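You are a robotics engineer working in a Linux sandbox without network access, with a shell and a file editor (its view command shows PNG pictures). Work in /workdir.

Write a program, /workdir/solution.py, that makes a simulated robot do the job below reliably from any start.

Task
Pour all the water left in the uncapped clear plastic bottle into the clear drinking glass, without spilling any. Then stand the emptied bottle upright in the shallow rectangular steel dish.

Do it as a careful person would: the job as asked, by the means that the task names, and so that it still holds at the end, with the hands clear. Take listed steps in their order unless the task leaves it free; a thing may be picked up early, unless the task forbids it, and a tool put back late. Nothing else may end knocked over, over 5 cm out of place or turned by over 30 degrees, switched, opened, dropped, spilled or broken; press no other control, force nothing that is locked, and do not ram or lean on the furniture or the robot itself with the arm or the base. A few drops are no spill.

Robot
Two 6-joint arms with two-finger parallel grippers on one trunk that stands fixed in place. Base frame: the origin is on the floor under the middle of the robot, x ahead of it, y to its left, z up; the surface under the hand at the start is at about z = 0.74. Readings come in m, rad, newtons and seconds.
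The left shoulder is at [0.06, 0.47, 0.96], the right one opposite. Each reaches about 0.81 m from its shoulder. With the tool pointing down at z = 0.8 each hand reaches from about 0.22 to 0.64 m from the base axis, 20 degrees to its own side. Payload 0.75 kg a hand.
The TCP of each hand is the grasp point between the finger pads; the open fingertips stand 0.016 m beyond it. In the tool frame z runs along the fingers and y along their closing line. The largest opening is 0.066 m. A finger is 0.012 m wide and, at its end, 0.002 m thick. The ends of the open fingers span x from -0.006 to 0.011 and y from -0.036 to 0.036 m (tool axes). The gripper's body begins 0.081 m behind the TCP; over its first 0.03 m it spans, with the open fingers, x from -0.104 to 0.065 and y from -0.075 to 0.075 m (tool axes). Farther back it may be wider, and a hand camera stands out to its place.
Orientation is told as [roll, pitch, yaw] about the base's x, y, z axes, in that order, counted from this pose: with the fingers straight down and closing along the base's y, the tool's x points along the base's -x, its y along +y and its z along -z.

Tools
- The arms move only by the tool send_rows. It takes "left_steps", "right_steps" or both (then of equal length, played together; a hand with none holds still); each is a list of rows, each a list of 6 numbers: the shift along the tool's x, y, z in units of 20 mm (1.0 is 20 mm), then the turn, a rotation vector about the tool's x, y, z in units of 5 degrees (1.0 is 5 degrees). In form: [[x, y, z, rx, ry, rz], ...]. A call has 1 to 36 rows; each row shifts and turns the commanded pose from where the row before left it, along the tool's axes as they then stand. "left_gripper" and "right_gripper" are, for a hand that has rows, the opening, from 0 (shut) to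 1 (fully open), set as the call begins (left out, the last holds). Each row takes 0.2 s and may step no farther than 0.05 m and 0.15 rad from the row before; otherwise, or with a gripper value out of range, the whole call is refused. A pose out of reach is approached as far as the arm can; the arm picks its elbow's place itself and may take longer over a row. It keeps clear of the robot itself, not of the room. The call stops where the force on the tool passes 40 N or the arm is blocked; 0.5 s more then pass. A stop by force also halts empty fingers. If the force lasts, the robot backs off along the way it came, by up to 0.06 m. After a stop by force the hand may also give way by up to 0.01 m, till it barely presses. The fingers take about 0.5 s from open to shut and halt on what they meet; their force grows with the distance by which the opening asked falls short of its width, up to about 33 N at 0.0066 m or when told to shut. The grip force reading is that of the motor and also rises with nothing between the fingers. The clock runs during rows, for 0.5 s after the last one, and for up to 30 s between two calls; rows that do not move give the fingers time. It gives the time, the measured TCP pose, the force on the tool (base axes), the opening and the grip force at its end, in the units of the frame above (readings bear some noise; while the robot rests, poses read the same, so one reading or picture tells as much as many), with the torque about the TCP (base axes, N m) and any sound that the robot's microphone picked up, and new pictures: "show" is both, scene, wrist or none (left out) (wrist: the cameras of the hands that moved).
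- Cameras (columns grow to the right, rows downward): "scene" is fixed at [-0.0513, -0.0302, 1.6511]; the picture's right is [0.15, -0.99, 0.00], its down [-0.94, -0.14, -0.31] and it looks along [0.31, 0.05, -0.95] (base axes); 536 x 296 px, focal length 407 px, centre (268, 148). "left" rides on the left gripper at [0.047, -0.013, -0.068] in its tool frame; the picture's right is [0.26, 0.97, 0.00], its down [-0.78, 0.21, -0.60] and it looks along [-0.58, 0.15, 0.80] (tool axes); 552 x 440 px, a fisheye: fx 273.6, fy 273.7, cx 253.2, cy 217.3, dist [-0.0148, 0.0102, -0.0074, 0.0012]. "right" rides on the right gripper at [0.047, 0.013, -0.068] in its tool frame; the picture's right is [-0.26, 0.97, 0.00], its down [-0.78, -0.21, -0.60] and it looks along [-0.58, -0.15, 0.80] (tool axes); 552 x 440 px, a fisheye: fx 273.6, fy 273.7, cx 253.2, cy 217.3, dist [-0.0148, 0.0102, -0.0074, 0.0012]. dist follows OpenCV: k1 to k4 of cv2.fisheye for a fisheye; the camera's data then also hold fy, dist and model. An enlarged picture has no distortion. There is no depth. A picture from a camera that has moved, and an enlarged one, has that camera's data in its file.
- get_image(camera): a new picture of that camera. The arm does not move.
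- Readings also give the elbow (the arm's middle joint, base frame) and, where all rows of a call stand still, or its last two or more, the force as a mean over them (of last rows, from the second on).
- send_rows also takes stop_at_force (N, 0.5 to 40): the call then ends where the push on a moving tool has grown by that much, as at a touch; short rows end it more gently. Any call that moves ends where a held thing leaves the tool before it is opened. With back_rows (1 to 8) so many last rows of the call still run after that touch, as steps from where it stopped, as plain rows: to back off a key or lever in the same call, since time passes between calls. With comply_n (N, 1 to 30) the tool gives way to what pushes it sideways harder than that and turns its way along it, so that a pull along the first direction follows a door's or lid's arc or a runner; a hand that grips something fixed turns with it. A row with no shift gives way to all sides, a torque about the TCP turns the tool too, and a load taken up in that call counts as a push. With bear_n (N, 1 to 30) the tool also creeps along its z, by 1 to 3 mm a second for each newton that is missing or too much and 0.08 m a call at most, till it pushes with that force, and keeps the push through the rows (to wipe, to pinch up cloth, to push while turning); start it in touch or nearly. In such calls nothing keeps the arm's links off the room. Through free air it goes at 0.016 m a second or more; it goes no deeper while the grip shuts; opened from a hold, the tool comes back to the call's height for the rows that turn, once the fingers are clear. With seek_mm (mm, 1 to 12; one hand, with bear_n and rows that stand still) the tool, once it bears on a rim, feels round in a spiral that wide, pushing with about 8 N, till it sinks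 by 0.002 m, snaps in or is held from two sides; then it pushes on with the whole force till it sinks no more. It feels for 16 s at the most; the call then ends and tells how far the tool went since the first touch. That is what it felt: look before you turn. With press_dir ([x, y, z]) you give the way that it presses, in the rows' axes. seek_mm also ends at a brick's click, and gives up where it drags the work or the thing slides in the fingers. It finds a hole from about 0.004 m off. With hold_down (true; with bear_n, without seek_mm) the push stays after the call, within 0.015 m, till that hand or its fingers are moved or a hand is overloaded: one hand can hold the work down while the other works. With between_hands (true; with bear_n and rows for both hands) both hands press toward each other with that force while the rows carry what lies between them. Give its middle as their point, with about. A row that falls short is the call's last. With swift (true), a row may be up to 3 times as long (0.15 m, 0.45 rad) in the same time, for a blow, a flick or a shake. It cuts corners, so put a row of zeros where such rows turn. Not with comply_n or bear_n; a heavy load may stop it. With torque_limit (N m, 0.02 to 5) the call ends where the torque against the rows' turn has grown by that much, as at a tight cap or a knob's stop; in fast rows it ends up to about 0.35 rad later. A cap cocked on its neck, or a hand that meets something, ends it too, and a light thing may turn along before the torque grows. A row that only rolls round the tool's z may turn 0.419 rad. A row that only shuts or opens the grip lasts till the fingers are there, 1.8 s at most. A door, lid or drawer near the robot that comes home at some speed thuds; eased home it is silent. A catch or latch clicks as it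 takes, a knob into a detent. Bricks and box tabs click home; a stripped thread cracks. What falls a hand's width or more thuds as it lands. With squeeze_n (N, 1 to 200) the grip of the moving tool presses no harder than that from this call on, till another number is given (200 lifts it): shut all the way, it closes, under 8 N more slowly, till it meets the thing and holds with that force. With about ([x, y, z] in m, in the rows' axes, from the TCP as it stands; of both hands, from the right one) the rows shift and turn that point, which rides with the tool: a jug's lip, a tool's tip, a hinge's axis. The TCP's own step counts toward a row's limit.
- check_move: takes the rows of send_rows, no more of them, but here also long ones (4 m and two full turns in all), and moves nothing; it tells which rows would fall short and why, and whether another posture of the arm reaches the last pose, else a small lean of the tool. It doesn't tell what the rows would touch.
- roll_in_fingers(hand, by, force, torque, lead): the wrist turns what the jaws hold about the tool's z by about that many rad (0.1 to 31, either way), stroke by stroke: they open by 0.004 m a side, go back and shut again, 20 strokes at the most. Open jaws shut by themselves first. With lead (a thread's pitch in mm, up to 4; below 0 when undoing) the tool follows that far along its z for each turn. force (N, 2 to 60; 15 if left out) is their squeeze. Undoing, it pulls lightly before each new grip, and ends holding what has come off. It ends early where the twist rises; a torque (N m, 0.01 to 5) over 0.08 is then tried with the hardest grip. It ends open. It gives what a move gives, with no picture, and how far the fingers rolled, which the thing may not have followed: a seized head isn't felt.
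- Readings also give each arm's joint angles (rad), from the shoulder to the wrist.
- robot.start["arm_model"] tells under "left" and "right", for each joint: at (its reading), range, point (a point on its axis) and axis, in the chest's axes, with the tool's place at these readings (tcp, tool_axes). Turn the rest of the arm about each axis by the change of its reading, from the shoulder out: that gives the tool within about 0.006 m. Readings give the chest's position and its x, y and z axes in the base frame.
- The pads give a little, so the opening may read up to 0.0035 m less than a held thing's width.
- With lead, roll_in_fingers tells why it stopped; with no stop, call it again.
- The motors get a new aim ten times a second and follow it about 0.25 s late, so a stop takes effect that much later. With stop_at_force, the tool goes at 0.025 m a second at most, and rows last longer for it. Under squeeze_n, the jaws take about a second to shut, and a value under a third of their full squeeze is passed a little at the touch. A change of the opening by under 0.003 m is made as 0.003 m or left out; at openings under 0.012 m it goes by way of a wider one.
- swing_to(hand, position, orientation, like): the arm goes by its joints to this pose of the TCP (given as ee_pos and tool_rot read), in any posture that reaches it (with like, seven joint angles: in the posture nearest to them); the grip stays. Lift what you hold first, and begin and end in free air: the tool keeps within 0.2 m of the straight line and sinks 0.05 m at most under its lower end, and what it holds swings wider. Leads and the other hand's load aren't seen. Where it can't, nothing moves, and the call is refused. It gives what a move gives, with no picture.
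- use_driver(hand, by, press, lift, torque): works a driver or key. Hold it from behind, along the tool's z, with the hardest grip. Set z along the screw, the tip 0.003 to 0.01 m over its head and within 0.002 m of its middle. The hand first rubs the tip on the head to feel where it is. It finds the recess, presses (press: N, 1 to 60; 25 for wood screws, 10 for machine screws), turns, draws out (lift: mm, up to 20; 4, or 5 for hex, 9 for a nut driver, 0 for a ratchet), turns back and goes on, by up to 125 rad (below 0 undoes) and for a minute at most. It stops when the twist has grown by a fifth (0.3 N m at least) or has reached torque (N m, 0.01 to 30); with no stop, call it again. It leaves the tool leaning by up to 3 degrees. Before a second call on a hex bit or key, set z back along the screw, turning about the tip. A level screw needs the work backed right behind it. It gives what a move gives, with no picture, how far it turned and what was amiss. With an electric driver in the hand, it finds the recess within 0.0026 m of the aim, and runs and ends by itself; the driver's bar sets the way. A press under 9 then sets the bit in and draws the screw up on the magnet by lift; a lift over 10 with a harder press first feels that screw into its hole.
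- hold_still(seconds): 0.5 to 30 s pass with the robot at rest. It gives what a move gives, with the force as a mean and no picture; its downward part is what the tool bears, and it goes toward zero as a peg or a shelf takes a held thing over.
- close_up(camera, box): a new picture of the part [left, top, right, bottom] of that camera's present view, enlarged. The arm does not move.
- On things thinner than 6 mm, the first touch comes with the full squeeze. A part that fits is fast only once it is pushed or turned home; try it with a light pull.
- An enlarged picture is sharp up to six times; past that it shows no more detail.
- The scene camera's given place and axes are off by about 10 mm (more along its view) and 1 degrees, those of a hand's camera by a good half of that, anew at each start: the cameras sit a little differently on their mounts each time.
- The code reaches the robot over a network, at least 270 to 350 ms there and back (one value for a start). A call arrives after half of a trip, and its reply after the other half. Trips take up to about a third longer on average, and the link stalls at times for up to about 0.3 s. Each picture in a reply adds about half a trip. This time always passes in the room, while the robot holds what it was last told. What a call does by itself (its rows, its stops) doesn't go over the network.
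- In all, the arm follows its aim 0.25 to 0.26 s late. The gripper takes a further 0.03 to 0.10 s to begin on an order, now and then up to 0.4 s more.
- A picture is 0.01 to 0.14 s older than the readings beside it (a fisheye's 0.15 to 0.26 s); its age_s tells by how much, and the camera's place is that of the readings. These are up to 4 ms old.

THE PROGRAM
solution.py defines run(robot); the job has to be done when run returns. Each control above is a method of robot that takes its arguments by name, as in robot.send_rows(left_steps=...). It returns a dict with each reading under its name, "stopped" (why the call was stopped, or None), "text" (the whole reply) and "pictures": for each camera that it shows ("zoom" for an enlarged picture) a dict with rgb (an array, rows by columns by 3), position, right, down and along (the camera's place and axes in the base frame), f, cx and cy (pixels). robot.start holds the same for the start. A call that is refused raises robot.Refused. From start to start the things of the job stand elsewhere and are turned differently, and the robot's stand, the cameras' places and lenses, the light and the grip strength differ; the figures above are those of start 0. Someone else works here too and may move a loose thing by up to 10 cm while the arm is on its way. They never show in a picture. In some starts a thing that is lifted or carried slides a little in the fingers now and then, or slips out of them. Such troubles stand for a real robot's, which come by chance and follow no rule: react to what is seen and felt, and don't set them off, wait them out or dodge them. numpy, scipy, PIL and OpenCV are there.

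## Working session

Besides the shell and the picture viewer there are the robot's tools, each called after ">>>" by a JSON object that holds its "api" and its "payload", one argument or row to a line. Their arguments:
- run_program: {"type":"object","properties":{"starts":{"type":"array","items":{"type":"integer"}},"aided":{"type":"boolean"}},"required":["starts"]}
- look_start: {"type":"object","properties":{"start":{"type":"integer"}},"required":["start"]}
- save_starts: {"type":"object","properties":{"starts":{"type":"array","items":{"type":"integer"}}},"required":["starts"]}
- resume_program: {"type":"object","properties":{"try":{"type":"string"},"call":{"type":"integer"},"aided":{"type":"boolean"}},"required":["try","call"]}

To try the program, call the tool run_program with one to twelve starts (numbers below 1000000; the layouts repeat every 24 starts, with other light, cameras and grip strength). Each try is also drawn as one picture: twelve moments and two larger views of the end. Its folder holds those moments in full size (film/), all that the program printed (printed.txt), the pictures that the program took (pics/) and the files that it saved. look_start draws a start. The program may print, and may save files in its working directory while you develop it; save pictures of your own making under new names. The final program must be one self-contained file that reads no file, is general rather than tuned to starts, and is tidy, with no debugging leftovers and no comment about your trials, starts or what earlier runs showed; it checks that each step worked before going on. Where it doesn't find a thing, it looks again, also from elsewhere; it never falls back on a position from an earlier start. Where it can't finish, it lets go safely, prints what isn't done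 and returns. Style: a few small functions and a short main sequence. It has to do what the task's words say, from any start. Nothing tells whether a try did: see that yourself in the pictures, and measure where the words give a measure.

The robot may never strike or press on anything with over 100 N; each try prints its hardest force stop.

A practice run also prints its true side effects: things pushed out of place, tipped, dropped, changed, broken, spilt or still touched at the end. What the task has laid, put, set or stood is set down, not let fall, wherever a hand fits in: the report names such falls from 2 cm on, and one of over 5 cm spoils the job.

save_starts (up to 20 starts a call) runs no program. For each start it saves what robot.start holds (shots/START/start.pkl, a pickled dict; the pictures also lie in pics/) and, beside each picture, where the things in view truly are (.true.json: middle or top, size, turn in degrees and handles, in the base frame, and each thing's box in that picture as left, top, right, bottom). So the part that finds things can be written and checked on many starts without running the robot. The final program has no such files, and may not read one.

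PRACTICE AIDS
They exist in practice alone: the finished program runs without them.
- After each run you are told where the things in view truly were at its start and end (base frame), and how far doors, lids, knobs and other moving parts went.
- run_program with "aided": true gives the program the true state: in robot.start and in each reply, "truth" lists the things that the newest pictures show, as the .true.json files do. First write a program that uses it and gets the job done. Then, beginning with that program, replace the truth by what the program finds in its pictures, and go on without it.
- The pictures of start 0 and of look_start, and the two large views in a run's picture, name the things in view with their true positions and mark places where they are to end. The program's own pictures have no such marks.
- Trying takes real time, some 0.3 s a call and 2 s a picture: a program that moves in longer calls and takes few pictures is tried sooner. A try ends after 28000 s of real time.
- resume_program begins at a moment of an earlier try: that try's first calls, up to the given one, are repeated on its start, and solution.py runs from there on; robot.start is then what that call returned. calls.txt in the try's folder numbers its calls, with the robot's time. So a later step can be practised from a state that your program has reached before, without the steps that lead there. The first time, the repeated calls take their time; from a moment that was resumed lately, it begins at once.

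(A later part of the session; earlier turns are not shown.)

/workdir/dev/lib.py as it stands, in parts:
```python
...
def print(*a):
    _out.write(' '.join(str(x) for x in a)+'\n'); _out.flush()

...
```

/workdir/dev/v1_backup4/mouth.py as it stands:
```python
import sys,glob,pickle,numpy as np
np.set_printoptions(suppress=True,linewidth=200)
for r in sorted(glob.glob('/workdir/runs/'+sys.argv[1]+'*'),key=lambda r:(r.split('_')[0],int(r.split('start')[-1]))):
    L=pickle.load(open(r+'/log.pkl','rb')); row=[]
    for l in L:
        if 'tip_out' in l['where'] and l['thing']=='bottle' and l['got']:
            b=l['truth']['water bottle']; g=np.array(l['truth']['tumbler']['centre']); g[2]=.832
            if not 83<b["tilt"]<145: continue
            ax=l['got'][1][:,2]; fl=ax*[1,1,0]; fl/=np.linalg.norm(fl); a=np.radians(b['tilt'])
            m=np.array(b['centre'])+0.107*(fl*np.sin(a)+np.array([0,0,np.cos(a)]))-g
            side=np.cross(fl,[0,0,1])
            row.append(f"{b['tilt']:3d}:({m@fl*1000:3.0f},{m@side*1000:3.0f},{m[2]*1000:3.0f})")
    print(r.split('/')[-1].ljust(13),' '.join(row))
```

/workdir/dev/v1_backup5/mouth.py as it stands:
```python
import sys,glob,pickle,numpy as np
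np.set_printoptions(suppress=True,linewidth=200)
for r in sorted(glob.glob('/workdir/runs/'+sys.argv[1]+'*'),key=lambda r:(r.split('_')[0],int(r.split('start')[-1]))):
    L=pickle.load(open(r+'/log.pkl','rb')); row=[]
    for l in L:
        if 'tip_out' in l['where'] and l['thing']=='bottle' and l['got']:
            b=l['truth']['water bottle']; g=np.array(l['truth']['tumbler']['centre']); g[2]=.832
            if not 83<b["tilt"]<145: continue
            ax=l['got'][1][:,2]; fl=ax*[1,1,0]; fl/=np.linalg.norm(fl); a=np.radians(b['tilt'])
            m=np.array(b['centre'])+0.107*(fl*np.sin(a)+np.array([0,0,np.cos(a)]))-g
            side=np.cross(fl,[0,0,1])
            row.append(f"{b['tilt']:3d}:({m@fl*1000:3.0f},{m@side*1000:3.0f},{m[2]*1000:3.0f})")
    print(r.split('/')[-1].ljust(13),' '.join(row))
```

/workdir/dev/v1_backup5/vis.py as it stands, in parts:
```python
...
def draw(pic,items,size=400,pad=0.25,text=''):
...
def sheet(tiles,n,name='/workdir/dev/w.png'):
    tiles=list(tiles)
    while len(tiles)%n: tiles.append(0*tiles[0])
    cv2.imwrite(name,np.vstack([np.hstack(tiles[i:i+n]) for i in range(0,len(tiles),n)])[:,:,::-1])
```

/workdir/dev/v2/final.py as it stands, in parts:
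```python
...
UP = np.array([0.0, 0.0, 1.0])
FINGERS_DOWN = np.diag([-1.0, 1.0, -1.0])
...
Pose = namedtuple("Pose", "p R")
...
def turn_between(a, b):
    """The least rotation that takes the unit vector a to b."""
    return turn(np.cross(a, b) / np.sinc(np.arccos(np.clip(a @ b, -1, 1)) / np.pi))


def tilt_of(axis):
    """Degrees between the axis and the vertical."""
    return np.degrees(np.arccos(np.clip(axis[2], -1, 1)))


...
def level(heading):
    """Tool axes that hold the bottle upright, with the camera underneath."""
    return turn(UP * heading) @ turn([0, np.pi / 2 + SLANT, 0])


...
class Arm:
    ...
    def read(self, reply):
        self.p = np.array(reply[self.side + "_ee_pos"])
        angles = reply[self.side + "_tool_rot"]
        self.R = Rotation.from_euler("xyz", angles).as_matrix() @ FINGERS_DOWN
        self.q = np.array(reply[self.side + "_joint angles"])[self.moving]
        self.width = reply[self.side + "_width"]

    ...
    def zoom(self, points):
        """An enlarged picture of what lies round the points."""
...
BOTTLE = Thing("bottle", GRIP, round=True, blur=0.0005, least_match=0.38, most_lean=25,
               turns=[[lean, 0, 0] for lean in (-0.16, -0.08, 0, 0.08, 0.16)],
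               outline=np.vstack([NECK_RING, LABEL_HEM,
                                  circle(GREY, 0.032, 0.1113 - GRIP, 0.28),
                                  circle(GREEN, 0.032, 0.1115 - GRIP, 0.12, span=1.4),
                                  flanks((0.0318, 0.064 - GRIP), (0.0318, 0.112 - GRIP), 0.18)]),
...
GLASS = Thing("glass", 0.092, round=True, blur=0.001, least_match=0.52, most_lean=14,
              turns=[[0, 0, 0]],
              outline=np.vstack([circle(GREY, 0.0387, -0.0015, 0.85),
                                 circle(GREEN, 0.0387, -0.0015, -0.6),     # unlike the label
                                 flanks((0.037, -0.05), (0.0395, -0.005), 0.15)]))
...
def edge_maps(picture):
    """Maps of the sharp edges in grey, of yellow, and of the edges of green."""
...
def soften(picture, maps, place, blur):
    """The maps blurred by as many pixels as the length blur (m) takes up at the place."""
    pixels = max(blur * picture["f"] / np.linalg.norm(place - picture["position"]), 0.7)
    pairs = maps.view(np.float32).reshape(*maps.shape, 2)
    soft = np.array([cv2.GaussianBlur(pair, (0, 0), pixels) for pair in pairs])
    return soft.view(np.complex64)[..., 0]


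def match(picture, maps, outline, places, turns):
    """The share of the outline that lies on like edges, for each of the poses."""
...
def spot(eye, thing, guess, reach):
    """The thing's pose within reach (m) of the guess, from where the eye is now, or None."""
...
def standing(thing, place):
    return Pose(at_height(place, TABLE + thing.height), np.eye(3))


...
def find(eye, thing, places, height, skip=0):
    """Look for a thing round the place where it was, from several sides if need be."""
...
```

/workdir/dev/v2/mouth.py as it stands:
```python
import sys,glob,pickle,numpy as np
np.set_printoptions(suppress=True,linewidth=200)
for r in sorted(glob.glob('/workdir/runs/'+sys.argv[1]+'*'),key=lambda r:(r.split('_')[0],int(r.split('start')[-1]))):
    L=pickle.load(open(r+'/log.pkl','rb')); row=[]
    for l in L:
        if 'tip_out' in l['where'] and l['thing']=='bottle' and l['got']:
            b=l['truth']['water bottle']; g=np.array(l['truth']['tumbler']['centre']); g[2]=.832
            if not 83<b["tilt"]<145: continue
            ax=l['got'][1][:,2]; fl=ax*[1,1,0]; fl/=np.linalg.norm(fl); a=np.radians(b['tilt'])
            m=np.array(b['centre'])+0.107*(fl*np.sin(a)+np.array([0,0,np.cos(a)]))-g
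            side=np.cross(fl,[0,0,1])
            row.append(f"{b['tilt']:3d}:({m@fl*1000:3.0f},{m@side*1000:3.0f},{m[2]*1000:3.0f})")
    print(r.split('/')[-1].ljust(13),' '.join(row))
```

```bash
cd /workdir/dev/v2; python rep.py 037; python mouth.py 037; cd /workdir/runs; sed -n '/hold_still/,$p' 036_start48121/calls.txt | head -22 | tr '\n' ';'; echo; grep -v "spot\|still " 037_start48121/out.txt | sed -n '/tip_out  /,$p' | cut -c1-190 | head -24
```

```text
037_start48121 end [ 2. -3. 99.] 0 min [0.49, 0.59, 0.66] n 6 7 2 
      62.1 l clasp 43; 68.4 l clasp 59; 70.7 slide 59>53 pick_up/lift; 70.7 hang 161 t2 lift; 110.1 l clasp 42; 116.3 l clasp 59; 118.7 hang 150 t3 lift; 160.6 l clasp 42; 167.3 l clasp 59; 210.5 l clasp 42; 216.7 l clasp 59; 259.9 l clasp 41; 266.1 l clasp 58; 268.5 slide 58>52 pick_up/lift; 268.5 hang 158 t2 lift; 308.4 l clasp 44; 314.6 l clasp 58; 316.4 hang 121 t0 lift; !!spot 64 stand_in_dish/pick_up/note_glass left glass None None off None; 456.4 r clasp 53; 463.9 hang 109 t1 lift; FALSE 42 glass pour/pick_up/note_glass 0.74
037_start718233 end [ 2.  1. 99.] 0 min [0.5, 0.68, 0.58] n 7 6 3 
      68.7 l clasp 48; 75.0 l clasp 58; 76.9 hang 108 t0 lift
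037_start48121  84:(-15,-10, 81) 116:( -7,-19, 66) 135:(-12,-11, 64)
037_start718233  86:(-28, -7, 68) 116:(-15, -4, 56) 132:(-17,  4, 51)
81 137.1 s hold_still;82 138.3 s send_rows;83 146.2 s send_rows;84 148.6 s swing_to;85 155.6 s send_rows;86 156.8 s send_rows;87 158.0 s send_rows;88 159.6 s send_rows;89 162.2 s send_rows;90 164.8 s send_rows;91 166.8 s send_rows;92 169.9 s swing_to;93 172.2 s swing_to;94 172.5 s close_up;95 175.6 s swing_to;96 175.9 s close_up;97 179.4 s swing_to;98 179.7 s close_up;99 183.0 s swing_to;100 183.3 s close_up;101 185.3 s close_up;102 186.1 s close_up;
 391.7 r pour/tip_out                           [0.317 0.04  1.159] w 0.066  [0.451, 0.33, 0.972] 135 0.867 
 392.9 l pour/tip_out/tip                       [0.437 0.326 0.967] w 0.0573  [0.451, 0.33, 0.972] 135 0.867 
 400.9 l pour/tip_out/tip                       [0.389 0.326 1.014] w 0.0573  [0.4, 0.331, 0.998] 4 0.889 
 403.2 r stand_in_dish/put_back/carry/park/swing [ 0.537 -0.422  1.201] w 0.066  [0.4, 0.331, 0.998] 4 0.888 
 410.0 l stand_in_dish/put_back/carry           [0.246 0.066 0.88 ] w 0.0573  [0.256, 0.07, 0.864] 5 0.754 
 411.2 l stand_in_dish/put_back/touch_down      [0.245 0.066 0.875] w 0.0573  [0.256, 0.07, 0.859] 5 0.749 
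 412.4 l stand_in_dish/put_back/touch_down      [0.245 0.066 0.868] w 0.0573  [0.256, 0.07, 0.852] 5 0.742 
 413.6 l stand_in_dish/put_back/touch_down      [0.245 0.066 0.864] w 0.0573  [0.256, 0.07, 0.848] 5 0.738 
 414.8 l stand_in_dish/put_back/touch_down      [0.245 0.064 0.864] w 0.0576  [0.256, 0.068, 0.848] 5 0.738 
 416.4 l stand_in_dish/put_back/let_go/fingers  [0.245 0.064 0.86 ] w 0.066  [0.251, 0.065, 0.847] 1 0.74 
 419.0 l stand_in_dish/put_back/let_go          [0.244 0.065 0.914] w 0.066  [0.25, 0.066, 0.846] 0 0.74 
 421.8 l stand_in_dish/put_back/let_go          [0.281 0.111 0.966] w 0.066  [0.25, 0.066, 0.846] 0 0.74 
 424.0 l stand_in_dish/put_back/let_go          [0.281 0.113 1.08 ] w 0.066  [0.25, 0.066, 0.846] 0 0.74 
 427.3 l stand_in_dish/pick_up/find/watch/swing/park/swing [0.535 0.42  1.211] w 0.066  [0.25, 0.066, 0.846] 0 0.74 
 429.5 l stand_in_dish/pick_up/find/watch/swing [0.245 0.303 1.133] w 0.066  [0.25, 0.066, 0.846] 0 0.74 
 437.9 r stand_in_dish/pick_up/swing            [ 0.301 -0.001  1.082] w 0.066  [0.25, 0.066, 0.846] 0 0.74 
 439.4 r stand_in_dish/pick_up/fingers          [ 0.301 -0.001  1.081] w 0.066  [0.25, 0.066, 0.846] 0 0.74 
 443.0 r stand_in_dish/pick_up/close_in         [ 0.328 -0.044  0.907] w 0.066  [0.25, 0.066, 0.846] 0 0.74 
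 447.9 r stand_in_dish/pick_up/close_in         [ 0.291 -0.026  0.881] w 0.066  [0.25, 0.066, 0.846] 0 0.74 
 451.9 r stand_in_dish/pick_up/close_in         [0.271 0.003 0.883] w 0.066  [0.25, 0.066, 0.846] 0 0.74 
 454.6 r stand_in_dish/pick_up/close_in         [0.242 0.054 0.882] w 0.066  [0.243, 0.066, 0.847] 4 0.738 
 456.4 r stand_in_dish/pick_up/clasp/fingers    [0.243 0.055 0.884] w 0.0528  [0.24, 0.064, 0.847] 3 0.738 
 458.0 r stand_in_dish/pick_up/clasp/fingers    [0.243 0.056 0.883] w 0.0657  [0.237, 0.063, 0.847] 5 0.737 
 460.3 r stand_in_dish/pick_up/clasp            [0.243 0.055 0.849] w 0.0657  [0.243, 0.063, 0.847] 1 0.739 
```

```bash
cd /workdir/runs; grep -v "still \|err \|survey\|park\|watch\|close_in" 037_start48121/out.txt | sed -n '1,/bring_over/p' | sed 's/pour\/pick_up\///; s/   */ /g' | cut -c1-135 | grep -v "note_glass\|swing\|find" | sed -n '5,62p'
```

```text
 68.4 l clasp/fingers [0.275 0.097 0.862] w 0.0594 [0.282, 0.098, 0.847] 1 0.74 
 70.7 l lift [0.274 0.098 0.901] w 0.0528 [0.276, 0.089, 0.847] 2 0.74 
 spot 12 lift right bottle [0.272 0.05 0.834] [-0.003 0.041 0.999] off [-0.004 -0.039 -0.023] [0.69 0.7 0.68 0.67 0.71] 1.9s
 74.7 l put_back/touch_down [0.275 0.097 0.901] w 0.0528 [0.278, 0.088, 0.847] 1 0.74 
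 75.9 l put_back/touch_down [0.276 0.096 0.9 ] w 0.0528 [0.278, 0.087, 0.847] 2 0.739 
 77.5 l put_back/let_go/fingers [0.275 0.096 0.894] w 0.0657 [0.276, 0.089, 0.847] 0 0.74 
 80.2 l put_back/let_go [0.277 0.095 0.955] w 0.0657 [0.276, 0.089, 0.846] 0 0.74 
 82.8 l put_back/let_go [0.297 0.151 1.004] w 0.0657 [0.276, 0.089, 0.846] 0 0.74 
 84.6 l put_back/let_go [0.297 0.151 1.08 ] w 0.0657 [0.276, 0.089, 0.846] 0 0.74 
 93.6 l fingers [0.3 0.122 1.079] w 0.0657 [0.276, 0.089, 0.846] 0 0.74 
 110.1 l clasp/fingers [0.27 0.088 0.915] w 0.0417 [0.277, 0.089, 0.847] 1 0.74 
 111.7 l clasp/fingers [0.27 0.088 0.915] w 0.0657 [0.276, 0.089, 0.846] 0 0.74 
 114.5 l clasp [0.269 0.089 0.862] w 0.0657 [0.276, 0.089, 0.846] 0 0.74 
 116.3 l clasp/fingers [0.27 0.088 0.862] w 0.0591 [0.277, 0.089, 0.847] 0 0.74 
 118.7 l lift [0.268 0.089 0.901] w 0.0591 [0.273, 0.086, 0.859] 3 0.751 
 spot 19 lift right bottle [0.264 0.048 0.841] [0.008 0.086 0.996] off [-0.008 -0.038 -0.027] [0.68 0.68 0.21 0.64 0.68] 1.8s
 122.5 l put_back/touch_down [0.268 0.089 0.896] w 0.0591 [0.273, 0.085, 0.854] 3 0.746 
 123.7 l put_back/touch_down [0.268 0.089 0.89 ] w 0.0591 [0.273, 0.085, 0.848] 3 0.74 
 124.9 l put_back/touch_down [0.267 0.087 0.888] w 0.0591 [0.272, 0.083, 0.847] 2 0.739 
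 126.1 l put_back/touch_down [0.267 0.086 0.888] w 0.0594 [0.272, 0.083, 0.847] 1 0.739 
 127.7 l put_back/let_go/fingers [0.268 0.087 0.881] w 0.066 [0.27, 0.082, 0.847] 1 0.74 
 130.3 l put_back/let_go [0.267 0.087 0.942] w 0.066 [0.269, 0.082, 0.846] 0 0.74 
 132.9 l put_back/let_go [0.291 0.139 0.992] w 0.066 [0.269, 0.082, 0.846] 0 0.74 
 134.9 l put_back/let_go [0.29 0.139 1.08 ] w 0.066 [0.269, 0.082, 0.846] 0 0.74 
 144.3 l fingers [0.299 0.111 1.079] w 0.066 [0.269, 0.082, 0.846] 0 0.74 
 160.6 l clasp/fingers [0.263 0.08 0.914] w 0.0423 [0.27, 0.081, 0.847] 1 0.74 
 162.7 l clasp/fingers [0.264 0.08 0.913] w 0.066 [0.269, 0.082, 0.846] 0 0.74 
 165.5 l clasp [0.262 0.079 0.861] w 0.066 [0.269, 0.082, 0.846] 0 0.74 
 167.3 l clasp/fingers [0.263 0.079 0.861] w 0.0591 [0.27, 0.081, 0.846] 0 0.74 
 169.6 l lift [0.26 0.081 0.897] w 0.0591 [0.264, 0.074, 0.855] 1 0.747 
 spot 26 lift right bottle [0.257 0.034 0.837] [0.008 0.063 0.998] off [-0.007 -0.041 -0.027] [0.67 0.67 0.61 0.17 0.68] 1.8s
 173.4 l put_back/touch_down [0.26 0.081 0.89 ] w 0.0591 [0.263, 0.075, 0.848] 1 0.741 
 174.6 l put_back/touch_down [0.26 0.08 0.889] w 0.0591 [0.263, 0.074, 0.847] 1 0.74 
 175.8 l put_back/touch_down [0.26 0.079 0.888] w 0.0591 [0.263, 0.073, 0.847] 1 0.74 
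 177.4 l put_back/let_go/fingers [0.259 0.08 0.884] w 0.066 [0.261, 0.074, 0.847] 0 0.74 
 180.1 l put_back/let_go [0.26 0.078 0.942] w 0.066 [0.261, 0.074, 0.846] 0 0.74 
 182.7 l put_back/let_go [0.283 0.133 0.992] w 0.066 [0.261, 0.074, 0.846] 0 0.74 
 184.7 l put_back/let_go [0.284 0.133 1.081] w 0.066 [0.261, 0.074, 0.846] 0 0.74 
 193.9 l fingers [0.29 0.104 1.077] w 0.066 [0.261, 0.074, 0.846] 0 0.74 
 210.5 l clasp/fingers [0.256 0.07 0.913] w 0.0423 [0.264, 0.073, 0.847] 1 0.74 
 212.1 l clasp/fingers [0.256 0.07 0.914] w 0.066 [0.262, 0.074, 0.846] 0 0.74 
 214.9 l clasp [0.253 0.072 0.86 ] w 0.066 [0.262, 0.074, 0.846] 0 0.74 
 216.7 l clasp/fingers [0.253 0.072 0.86 ] w 0.0591 [0.261, 0.075, 0.847] 0 0.74 
 219.0 l lift [0.253 0.072 0.898] w 0.0591 [0.259, 0.07, 0.855] 4 0.746 
 spot 33 lift right bottle [0.252 0.029 0.838] [0.018 0.123 0.992] off [-0.007 -0.042 -0.026] [0.64 0.64 0.2 0.6 0.64] 1.5s
 222.5 l put_back/touch_down [0.253 0.073 0.892] w 0.0591 [0.258, 0.071, 0.848] 4 0.74 
 223.7 l put_back/touch_down [0.253 0.071 0.891] w 0.0591 [0.258, 0.069, 0.848] 3 0.739 
 224.9 l put_back/touch_down [0.253 0.068 0.89 ] w 0.0591 [0.258, 0.066, 0.847] 2 0.739 
 226.5 l put_back/let_go/fingers [0.253 0.067 0.887] w 0.066 [0.256, 0.064, 0.847] 1 0.74 
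 229.1 l put_back/let_go [0.253 0.067 0.946] w 0.066 [0.255, 0.065, 0.846] 0 0.74 
 231.7 l put_back/let_go [0.277 0.123 0.994] w 0.066 [0.255, 0.065, 0.846] 0 0.74 
 233.8 l put_back/let_go [0.278 0.123 1.08 ] w 0.066 [0.255, 0.065, 0.846] 0 0.74 
 243.5 l fingers [0.286 0.086 1.08 ] w 0.066 [0.255, 0.065, 0.846] 0 0.74 
 259.9 l clasp/fingers [0.247 0.064 0.914] w 0.0414 [0.256, 0.064, 0.847] 1 0.74 
 261.5 l clasp/fingers [0.247 0.064 0.914] w 0.066 [0.255, 0.065, 0.846] 0 0.74 
 264.3 l clasp [0.248 0.062 0.859] w 0.066 [0.255, 0.065, 0.846] 0 0.74 
 266.1 l clasp/fingers [0.249 0.062 0.859] w 0.0585 [0.257, 0.063, 0.847] 1 0.74 
 268.5 l lift [0.247 0.063 0.897] w 0.0516 [0.256, 0.068, 0.847] 2 0.739 
```

```bash
cd /workdir; cat > solution.py <<'E'
import numpy as np
def run(robot):
    s=robot.start
    print({k:s[k] for k in ('time_s','left_ee_pos','left_tool_rot','left_width','stopped') if k in s})
    r=robot.get_image(camera='left'); robot.get_image(camera='right'); r2=robot.get_image(camera='scene')
    for t in (r.get('truth') or [])+(r2.get('truth') or []):
        if t['name']=='water bottle' and 'centre' in t: print({k:t[k] for k in ('centre','tilt','foot_top_z') if k in t}); break
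E
```

```text
(no output)
```

>>> {"api": "resume_program", "payload": {
  "try": "036_start48121",
  "call": 87,
  "aided": true
}}

```text
start 48121: the program ran to its end; ended at 159 s after 3 calls; force stops 0; side effects: water bottle is still touched; picture: runs/038_start48121/film.png
truly, at the start (base frame, m): water bottle middle [0.285, 0.097, 0.846], turned -37.0 degrees; tumbler middle [0.365, 0.346, 0.786], turned -41.0 degrees; steel parts dish top [0.464, -0.115, 0.742], turned -53.0 degrees; steel parts dish middle [0.464, -0.115, 0.75], turned -53.0 degrees; elevator stick middle [0.632, 0.053, 0.81], turned to 0.0 degrees (shut 0.0, open 26.0); cell checker middle [0.58, -0.11, 0.749], turned -90.0 degrees; throttle stick middle [0.618, 0.147, 0.806], turned to -26.0 degrees (shut -26.0, open 26.0); radio transmitter middle [0.634, 0.1, 0.768], turned -90.0 degrees; aileron gimbal middle [0.632, 0.053, 0.777], turned to 0.0 degrees (shut 0.0, open 26.0)
truly, at the end (base frame, m): water bottle middle [0.281, 0.09, 0.849], turned -35.0 degrees; tumbler middle [0.365, 0.346, 0.786], turned -41.0 degrees; steel parts dish top [0.464, -0.115, 0.742], turned -53.0 degrees; steel parts dish middle [0.464, -0.115, 0.75], turned -53.0 degrees; checker step key middle [0.562, -0.138, 0.759], slid to -0.0 (shut 0.0, open 0.002); cell checker middle [0.58, -0.11, 0.749], turned -90.0 degrees; kitchen scale middle [0.615, 0.34, 0.749], turned -90.0 degrees
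truly, parts that move: elevator stick turns from 0 (shut) to 26 (open) degrees: 0 at the start, 0 to 0 on the way, 0 at the end; throttle stick turns from -26 (shut) to 26 (open) degrees: -26 at the start, -26 to -26 on the way, -26 at the end; aileron gimbal turns from 0 (shut) to 26 (open) degrees: 0 at the start, 0 to 0 on the way, 0 at the end; kitchen scale tare button slides from 0 (shut) to 2 (open) mm: -0 at the start, -0 to -0 on the way, -0 at the end; rudder gimbal turns from 0 (shut) to 26 (open) degrees: 0 at the start, 0 to 0 on the way, 0 at the end; steel box latch turns from 0 (shut) to 110 (open) degrees: -0 at the start, -0 to -0 on the way, -0 at the end; steel box lid turns from 0 (shut) to 100 (open) degrees: -0 at the start, -0 to -0 on the way, -0 at the end; checker step key slides from 0 (shut) to 2 (open) mm: -0 at the start, -0 to -0 on the way, -0 at the end
{'time_s': 158.0, 'left_ee_pos': [0.2768, 0.0943, 0.879], 'left_tool_rot': [-0.035, -1.272, -1.91], 'left_width': 0.0588, 'stopped': None}
{'centre': [0.281, 0.091, 0.849], 'tilt': 13, 'foot_top_z': [0.737, 0.96]}
```

```bash
cd /workdir/dev/v2; cat > stages.py <<'E'
import sys,glob,cv2,numpy as np,re
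r='/workdir/runs/'+sys.argv[1]
L=[l.split() for l in open(r+'/calls.txt') if re.match(r'\d',l)]
s=''.join({'send_rows':'r','close_up':'c','swing_to':'S','hold_still':'H'}.get(l[3],'?') for l in L)
pics=sorted(glob.glob(r+'/pics/*zoom.png')); cols=[]
h=s.find('H'); a=s.rfind('S',0,h); print(s[a:h+3])
for m in re.finditer(r'r+(c+)',s[a:h]):
    k=s[:a+m.start(1)].count('c'); col=[]
    for j in (0,1):
        im=cv2.imread(pics[k+j])[::-1,::-1]; im=cv2.resize(im,(260,260),interpolation=cv2.INTER_AREA); cv2.putText(im,f'call {L[a+m.start(1)-1][0]} {L[a+m.start(1)][1]}s',(3,14),0,0.5,(0,255,255),1); col.append(im)
    cols.append(np.vstack(col))
cv2.imwrite('/workdir/dev/w.png',np.hstack(cols))
E
python stages.py 036_start718233; grep "tip_out" /workdir/runs/037_start718233/out.txt | grep -v still | sed 's/pour\/tip_out\/*//; s/   */ /g' | cut -c1-140
```

```text
SccrrcccrrcccrrcccrrcccrrcccrrcccHrr
 96.8 l tip [0.447 0.128 1.014] w 0.0577 [0.457, 0.139, 1.016] 3 0.908 
 101.5 l tip [0.527 0.151 0.956] w 0.0577 [0.545, 0.169, 0.961] 66 0.876 
 spot 16 measure right bottle [0.54 0.176 0.98 ] [-0.88 -0.298 0.369] off [0.004 0.01 0.017] [0.62 0.32 0.27 0.25 0.6 ] 1.8s
 107.8 l tip [0.514 0.116 0.947] w 0.0577 [0.532, 0.134, 0.952] 66 0.867 
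 109.3 l tip [0.514 0.116 0.945] w 0.0577 [0.532, 0.133, 0.95] 66 0.866 
 spot 18 measure right bottle [0.527 0.139 0.969] [-0.881 -0.3 0.366] off [0.003 0.009 0.018] [0.63 0.61 0.35 0.29 0.6 ] 1.8s
 114.8 l tip [0.512 0.117 0.942] w 0.0577 [0.531, 0.134, 0.947] 66 0.862 
 117.4 l tip [0.517 0.121 0.916] w 0.0577 [0.536, 0.14, 0.922] 77 0.853 
 spot 20 measure right bottle [0.532 0.146 0.939] [-0.921 -0.336 0.197] off [0.005 0.009 0.018] [0.53 0.53 0.5 0.28 0.53] 1.7s
 122.8 l tip [0.513 0.121 0.92 ] w 0.0577 [0.533, 0.141, 0.926] 77 0.859 
 126.2 l tip [0.514 0.124 0.888] w 0.0577 [0.534, 0.145, 0.894] 86 0.842 
 spot 22 measure right bottle [0.532 0.156 0.91 ] [-0.937 -0.348 0.027] off [0.007 0.014 0.016] [0.51 0.33 0.31 0.51 0.51] 1.6s
 131.4 l tip [0.509 0.122 0.892] w 0.0577 [0.529, 0.143, 0.898] 86 0.847 
 136.9 l tip [0.492 0.117 0.924] w 0.0577 [0.512, 0.14, 0.934] 116 0.847 
 spot 24 measure right bottle [0.508 0.145 0.948] [-0.815 -0.301 -0.496] off [0.004 0.008 0.017] [0.61 0.61 0.56 0.25 0.61] 1.8s
 142.5 l tip [0.495 0.118 0.927] w 0.0577 [0.515, 0.142, 0.938] 116 0.85 
 146.0 l tip [0.478 0.114 0.943] w 0.0574 [0.496, 0.138, 0.955] 132 0.85 
 spot 26 measure right bottle [0.493 0.141 0.969] [-0.646 -0.202 -0.736] off [0.003 0.005 0.02 ] [0.51 0.5 0.28 0.29 0.5 ] 1.8s
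 152.9 r [ 0.411 -0.12 1.176] w 0.0661 [0.495, 0.138, 0.956] 132 0.851 
 154.2 l tip [0.473 0.113 0.946] w 0.0574 [0.492, 0.137, 0.958] 132 0.854 
 162.4 l tip [0.427 0.101 1.016] w 0.057 [0.437, 0.113, 1.018] 5 0.908 
 163.5 l tip [0.426 0.1 1.016] w 0.057 [0.436, 0.113, 1.018] 5 0.908 
```

View /workdir/dev/w.png

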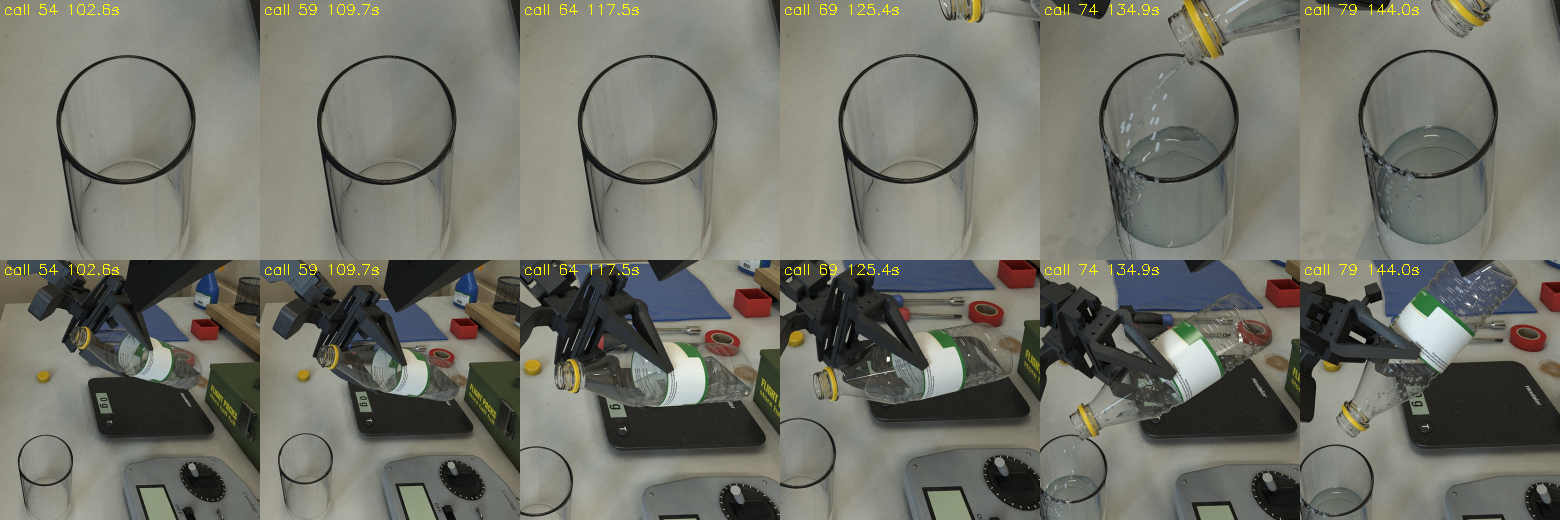

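>>> {"api": "resume_program", "payload": {
  "try": "036_start718233",
  "call": 69,
  "aided": true
}}

```text
start 718233: the program ran to its end; ended at 127 s after 3 calls; force stops 0; side effects: water bottle tipped; water bottle is still touched; picture: runs/039_start718233/film.png
truly, at the start (base frame, m): water bottle middle [0.274, 0.013, 0.846], turned 156.0 degrees; tumbler middle [0.405, 0.105, 0.786], turned 129.0 degrees; steel parts dish top [0.285, -0.162, 0.742], turned -104.0 degrees; steel parts dish middle [0.285, -0.162, 0.75], turned -104.0 degrees; kitchen scale tare button middle [0.529, 0.235, 0.759], slid to -0.0 (shut 0.0, open 0.002); cell checker middle [0.58, -0.16, 0.749], turned -90.0 degrees; elevator stick middle [0.632, 0.003, 0.81], turned to 0.0 degrees (shut 0.0, open 26.0); lid middle [0.4, 0.4, 0.746], turned -90.0 degrees; rudder gimbal middle [0.632, 0.097, 0.777], turned to 0.0 degrees (shut 0.0, open 26.0); radio transmitter middle [0.634, 0.05, 0.768], turned -90.0 degrees; aileron gimbal middle [0.632, 0.003, 0.777], turned to 0.0 degrees (shut 0.0, open 26.0); checker lead middle [0.649, -0.2, 0.743]
truly, at the end (base frame, m): water bottle middle [0.529, 0.14, 0.903], turned 109.0 degrees; tumbler middle [0.405, 0.105, 0.786], turned 129.0 degrees; steel parts dish top [0.285, -0.162, 0.742], turned -104.0 degrees; throttle stick middle [0.618, 0.097, 0.806], turned to -26.0 degrees (shut -26.0, open 26.0); transmitter power switch middle [0.592, 0.055, 0.79], slid to 0.0 (shut 0.0, open 0.01); rudder gimbal middle [0.632, 0.097, 0.777], turned to 0.0 degrees (shut 0.0, open 26.0); radio transmitter middle [0.634, 0.05, 0.768], turned -90.0 degrees; elevator stick middle [0.632, 0.003, 0.81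], turned to 0.0 degrees (shut 0.0, open 26.0); aileron gimbal middle [0.632, 0.003, 0.777], turned to 0.0 degrees (shut 0.0, open 26.0); motor hold switch middle [0.678, -0.016, 0.804], turned to 18.0 degrees (shut -18.0, open 18.0); kitchen scale middle [0.615, 0.29, 0.749], turned -90.0 degrees; steel box latch middle [0.745, 0.18, 0.817], turned to -0.0 degrees (shut 0.0, open 110.0); servo horn middle [0.757, -0.028, 0.781], turned to 22.0 degrees (shut -70.0, open 70.0); steel box lid middle [0.824, 0.18, 0.831], turned to -0.0 degrees (shut 0.0, open 100.0); servo middle [0.75, -0.035, 0.759], turned -90.0 degrees; lid middle [0.4, 0.4, 0.746], turned -90.0 degrees
truly, parts that move: kitchen scale tare button slides from 0 (shut) to 2 (open) mm: -0 at the start, -0 to -0 on the way, -0 at the end; elevator stick turns from 0 (shut) to 26 (open) degrees: 0 at the start, 0 to 0 on the way, 0 at the end; rudder gimbal turns from 0 (shut) to 26 (open) degrees: 0 at the start, 0 to 0 on the way, 0 at the end; aileron gimbal turns from 0 (shut) to 26 (open) degrees: 0 at the start, 0 to 0 on the way, 0 at the end; steel box latch turns from 0 (shut) to 110 (open) degrees: -0 at the start, -0 to -0 on the way, -0 at the end; steel box lid turns from 0 (shut) to 100 (open) degrees: -0 at the start, -0 to -0 on the way, -0 at the end; servo horn turns from -70 (shut) to 70 (open) degrees: 22 at the start, 22 to 22 on the way, 22 at the end; throttle stick turns from -26 (shut) to 26 (open) degrees: -26 at the start, -26 to -26 on the way, -26 at the end
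{'time_s': 125.0, 'left_ee_pos': [0.5076, 0.1158, 0.8961], 'left_tool_rot': [1.255, 0.145, -2.545], 'left_width': 0.0577, 'stopped': None}
{'centre': [0.529, 0.14, 0.903], 'tilt': 87, 'foot_top_z': [0.852, 0.954]}
```

>>> {"api": "resume_program", "payload": {
  "try": "036_start718233",
  "call": 74,
  "aided": true
}}

```text
start 718233: the program ran to its end; ended at 136 s after 3 calls; force stops 0; side effects: water bottle tipped; spilled 1 ml, and the words allow no drop; water bottle is still touched; picture: runs/040_start718233/film.png
truly, at the start (base frame, m): water bottle middle [0.274, 0.013, 0.846], turned 156.0 degrees; tumbler middle [0.405, 0.105, 0.786], turned 129.0 degrees; steel parts dish top [0.285, -0.162, 0.742], turned -104.0 degrees; steel parts dish middle [0.285, -0.162, 0.75], turned -104.0 degrees; kitchen scale tare button middle [0.529, 0.235, 0.759], slid to -0.0 (shut 0.0, open 0.002); cell checker middle [0.58, -0.16, 0.749], turned -90.0 degrees; elevator stick middle [0.632, 0.003, 0.81], turned to 0.0 degrees (shut 0.0, open 26.0); lid middle [0.4, 0.4, 0.746], turned -90.0 degrees; rudder gimbal middle [0.632, 0.097, 0.777], turned to 0.0 degrees (shut 0.0, open 26.0); radio transmitter middle [0.634, 0.05, 0.768], turned -90.0 degrees; aileron gimbal middle [0.632, 0.003, 0.777], turned to 0.0 degrees (shut 0.0, open 26.0); checker lead middle [0.649, -0.2, 0.743]
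truly, at the end (base frame, m): water bottle middle [0.507, 0.12, 0.938], turned 90.0 degrees; tumbler middle [0.405, 0.105, 0.786], turned 129.0 degrees; steel parts dish top [0.285, -0.162, 0.742], turned -104.0 degrees; throttle stick middle [0.618, 0.097, 0.806], turned to -26.0 degrees (shut -26.0, open 26.0); transmitter power switch middle [0.592, 0.055, 0.79], slid to 0.0 (shut 0.0, open 0.01); rudder gimbal middle [0.632, 0.097, 0.777], turned to 0.0 degrees (shut 0.0, open 26.0); radio transmitter middle [0.634, 0.05, 0.768], turned -90.0 degrees; elevator stick middle [0.632, 0.003, 0.81], turned to 0.0 degrees (shut 0.0, open 26.0); aileron gimbal middle [0.632, 0.003, 0.777], turned to 0.0 degrees (shut 0.0, open 26.0); motor hold switch middle [0.678, -0.016, 0.804], turned to 18.0 degrees (shut -18.0, open 18.0); steel box latch middle [0.745, 0.18, 0.817], turned to -0.0 degrees (shut 0.0, open 110.0); kitchen scale middle [0.615, 0.29, 0.749], turned -90.0 degrees; servo horn middle [0.757, -0.028, 0.781], turned to 22.0 degrees (shut -70.0, open 70.0); cell checker middle [0.58, -0.16, 0.749], turned -90.0 degrees; servo middle [0.75, -0.035, 0.759], turned -90.0 degrees; steel box lid middle [0.824, 0.18, 0.831], turned to -0.0 degrees (shut 0.0, open 100.0)
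truly, parts that move: kitchen scale tare button slides from 0 (shut) to 2 (open) mm: -0 at the start, -0 to -0 on the way, -0 at the end; elevator stick turns from 0 (shut) to 26 (open) degrees: 0 at the start, 0 to 0 on the way, 0 at the end; rudder gimbal turns from 0 (shut) to 26 (open) degrees: 0 at the start, 0 to 0 on the way, 0 at the end; aileron gimbal turns from 0 (shut) to 26 (open) degrees: 0 at the start, 0 to 0 on the way, 0 at the end; throttle stick turns from -26 (shut) to 26 (open) degrees: -26 at the start, -26 to -26 on the way, -26 at the end; transmitter power switch slides from 0 (shut) to 10 (open) mm: 0 at the start, 0 to 0 on the way, 0 at the end; motor hold switch turns from -18 (shut) to 18 (open) degrees: 18 at the start, 18 to 18 on the way, 18 at the end; steel box latch turns from 0 (shut) to 110 (open) degrees: -0 at the start, -0 to -0 on the way, -0 at the end
{'time_s': 134.5, 'left_ee_pos': [0.4867, 0.0941, 0.9269], 'left_tool_rot': [1.398, 0.529, -2.499], 'left_width': 0.0574, 'stopped': None}
{'centre': [0.508, 0.12, 0.938], 'tilt': 110, 'foot_top_z': [0.86, 1.017]}
```

```bash
cd /workdir/dev/v2; cat vis.py; cat > refit.py <<'E'
from vis import *
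import glob,json,re
np.set_printoptions(precision=3,suppress=True,linewidth=200)
r='/workdir/runs/'+sys.argv[1]
L=[l.split() for l in open(r+'/calls.txt') if re.match(r'\d',l)]
s=''.join({'send_rows':'r','close_up':'c','swing_to':'S','hold_still':'H'}.get(l[3],'?') for l in L)
pics=sorted(glob.glob(r+'/pics/*zoom.png'))
def load(f):
    j=json.load(open(f[:-3]+'json')); p={k:(np.array(v) if isinstance(v,list) else v) for k,v in j.items()}; p['rgb']=cv2.imread(f)[...,::-1].copy(); return p
class Eye:
    def __init__(s,k): s.k=k
    def zoom(s,pts): s.k+=1; return load(pics[s.k-1])
h=s.find('H'); a=s.rfind('S',0,h); tiles=[]
g=spot(Eye(s[:a].count('c')),GLASS,standing(GLASS,np.array([.405,.105,0])),0.13); print('glass',g.p,g.R[:,2])
fl=np.array([-.94,-.33,0])
for m,t,c in zip(re.finditer(r'r+(c+)',s[a:h]),(66,66,77,87,110,132),([.54,.17,.98],[.527,.139,.97],[.53,.146,.94],[.53,.15,.915],[.505,.125,.95],[.49,.13,.97])):
    k=s[:a+m.start(1)].count('c'); ax=fl*np.sin(np.radians(t))+UP*np.cos(np.radians(t))
    b=spot(Eye(k+1),BOTTLE,Pose(np.array(c),turn_between(UP,ax)),0.03); pic=load(pics[k+2])
    sh=match(pic,soften(pic,edge_maps(pic),b.p,BOTTLE.blur),BOTTLE.outline,b.p[None],b.R[None])[0]
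    print(t,b.p,b.R[:,2],round(tilt_of(b.R[:,2])),'mouth',(b.p+0.098*b.R[:,2]-g.p)*1000,round(sh,2)); tiles.append(draw(pic,[(BOTTLE,b)],500,0.1,str(t)))
sheet(tiles[2:5],3)
E
python refit.py 036_start718233
```

```text
import sys,time,pickle; sys.path.insert(0,'/workdir/dev')
exec(''.join(open('/workdir/dev/v2/'+f).read() for f in ('a_base.py','b_arm.py','c_vision.py')))
from common import load
np.set_printoptions(precision=3,suppress=True,linewidth=220)
NAMES={'bottle':'water bottle','glass':'tumbler','dish':'steel parts dish',"bottle's neck":'water bottle'}
def draw(pic,items,size=400,pad=0.25,text=''):
    allp=np.concatenate([project(pic,P.p+t.outline[:,:3]@P.R.T) for t,P in items]) if items else np.array([0,552+440j])
    c=complex((allp.real.min()+allp.real.max())/2,(allp.imag.min()+allp.imag.max())/2); h=max(np.ptp(allp.real),np.ptp(allp.imag))*(0.5+pad)
    k=size/(2*h); M=np.array([[k,0,size/2-k*c.real],[0,k,size/2-k*c.imag]])
    im=cv2.warpAffine(np.ascontiguousarray(pic['rgb']),M,(size,size),flags=cv2.INTER_CUBIC)
    for t,P in items:
        u=(project(pic,P.p+(t.outline[:,:3]+t.outline[:,3:6])/2@P.R.T)-c)*k+size/2*(1+1j)
        for z in u: cv2.circle(im,(int(z.real*16),int(z.imag*16)),14,(255,0,255),-1,cv2.LINE_AA,4)
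    cv2.putText(im,text,(3,14),0,0.45,(0,0,0),3); cv2.putText(im,text,(3,14),0,0.45,(255,255,0),1)
    return im
def sheet(tiles,n,name='/workdir/dev/w.png'):
    tiles=list(tiles)
    while len(tiles)%n: tiles.append(0*tiles[0])
    cv2.imwrite(name,np.vstack([np.hstack(tiles[i:i+n]) for i in range(0,len(tiles),n)])[:,:,::-1])Traceback (most recent call last):
  File "/workdir/dev/v2/refit.py", line 14, in <module>
    g=spot(Eye(s[:a].count('c')),GLASS,standing(GLASS,np.array([.405,.105,0])),0.13); print('glass',g.p,g.R[:,2])
                                       ^^^^^^^^
NameError: name 'standing' is not defined
```

View /workdir/dev/w.png

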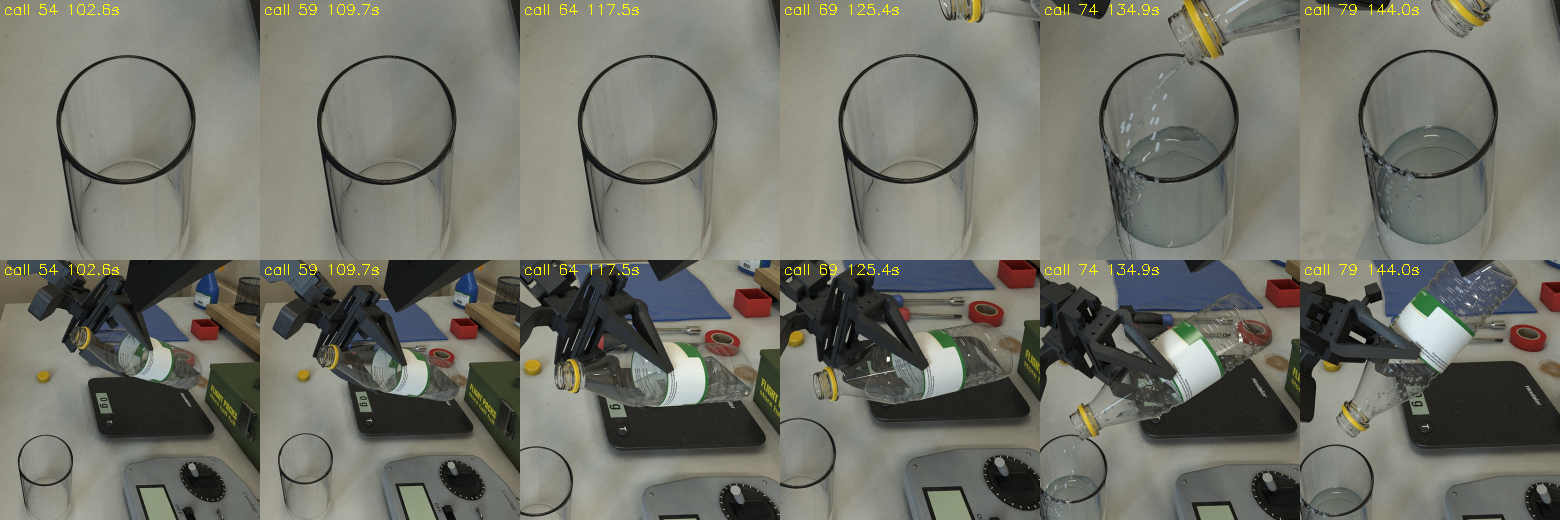

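```bash
cd /workdir/dev/v2; sed -i "s/standing(GLASS,np.array(\[.405,.105,0\]))/Pose(np.array([.405,.105,.832]),np.eye(3))/" refit.py; python refit.py 036_start718233
```

```text
glass [0.413 0.122 0.838] [ 0.011 -0.084  0.996]
66 [0.54  0.173 0.981] [-0.879 -0.23   0.418] 65 mouth [ 40.773  28.122 183.197] 0.61
66 [0.522 0.142 0.974] [-0.897 -0.253  0.363] 69 mouth [ 21.59   -4.287 171.076] 0.59
77 [0.53  0.15  0.947] [-0.946 -0.274  0.175] 80 mouth [ 24.413   1.406 126.191] 0.54
87 [0.528 0.152 0.917] [-0.96  -0.278  0.007] 90 mouth [21.07   2.408 79.201] 0.52
110 [0.503 0.126 0.952] [-0.871 -0.29  -0.397] 113 mouth [  5.114 -24.706  74.312] 0.59
132 [0.489 0.14  0.975] [-0.68  -0.269 -0.682] 133 mouth [ 9.53  -8.065 69.781] 0.52
```

View /workdir/dev/w.png

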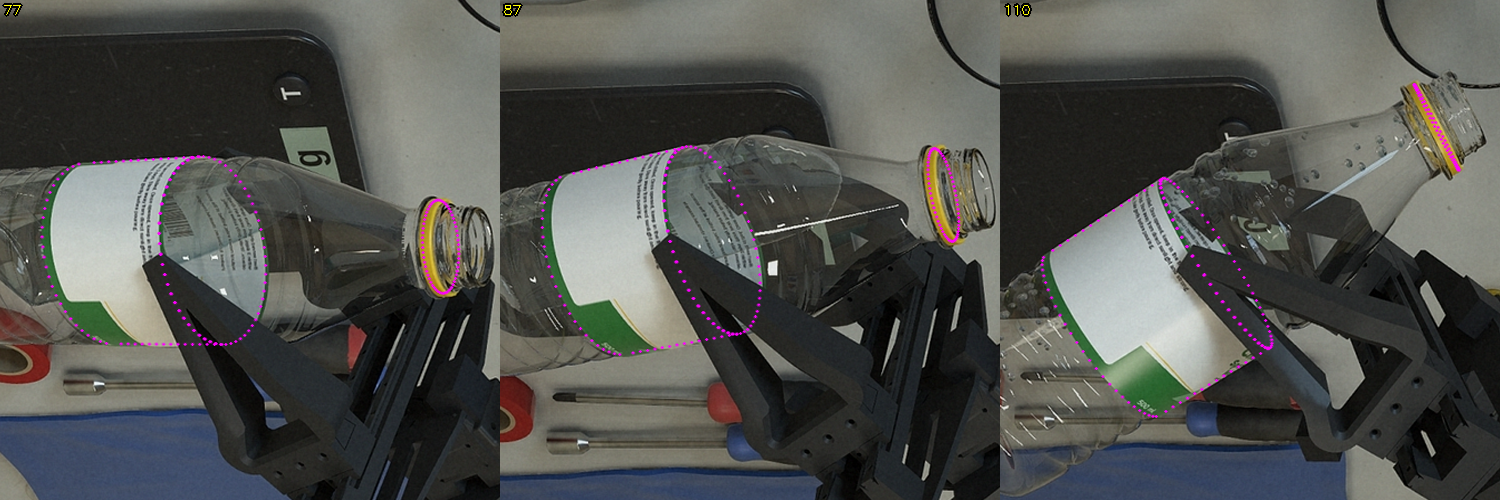

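```bash
cd /workdir/dev/v2; cat > refit2.py <<'E'
exec(open('refit.py').read().split("fl=np.array")[0])
R=Rotation.from_euler('xyz',[1.255,0.145,-2.545]).as_matrix()@FINGERS_DOWN@level(0).T; print('guess axis',R[:,2],tilt_of(R[:,2]))
k=s[:69].count('c')-1
ms=list(re.finditer(r'r+(c+)',s[a:h])); k=s[:a+ms[3].start(1)].count('c')
rng=np.random.default_rng(1); tiles=[]
for i in range(12):
    b=spot(Eye(k+1),BOTTLE,Pose(np.array([.528,.152,.917])+rng.normal(0,.003,3),R),0.03); pic=load(pics[k+2])
    sh=match(pic,soften(pic,edge_maps(pic),b.p,BOTTLE.blur),BOTTLE.outline,b.p[None],b.R[None])[0]
    print(b.p,b.R[:,2],round(tilt_of(b.R[:,2])),'mouth',((b.p+0.098*b.R[:,2]-g.p)*1000).round(),round(sh,2)); tiles.append((b.R[1,2],draw(pic,[(BOTTLE,b)],600,0.1,f'{sh:.2f}')))
tiles.sort(key=lambda t:t[0]); sheet([tiles[0][1],tiles[-1][1]],2)
E
python refit2.py 036_start718233
```

```text
glass [0.413 0.122 0.838] [ 0.011 -0.084  0.996]
guess axis [-0.965 -0.262 -0.031] 91.757581813208
[0.528 0.152 0.917] [-0.961 -0.278  0.006] 90 mouth [21.  2. 79.] 0.52
[0.536 0.167 0.904] [-0.983 -0.146 -0.113] 96 mouth [27. 30. 55.] 0.5
[0.528 0.152 0.917] [-0.961 -0.278  0.006] 90 mouth [21.  3. 79.] 0.52
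[0.528 0.152 0.917] [-0.96  -0.278  0.006] 90 mouth [21.  2. 79.] 0.52
[0.528 0.152 0.917] [-0.961 -0.278  0.006] 90 mouth [21.  2. 79.] 0.52
[0.528 0.152 0.917] [-0.961 -0.277  0.006] 90 mouth [21.  3. 79.] 0.52
[0.528 0.152 0.917] [-0.961 -0.278  0.006] 90 mouth [21.  2. 79.] 0.52
[0.528 0.152 0.917] [-0.96  -0.278  0.006] 90 mouth [21.  2. 79.] 0.52
[0.528 0.152 0.917] [-0.961 -0.278  0.005] 90 mouth [21.  2. 79.] 0.52
[0.528 0.152 0.917] [-0.961 -0.278  0.005] 90 mouth [21.  2. 79.] 0.52
[0.528 0.152 0.917] [-0.96  -0.278  0.005] 90 mouth [21.  2. 79.] 0.52
[0.528 0.152 0.917] [-0.961 -0.278  0.006] 90 mouth [21.  3. 79.] 0.52
```

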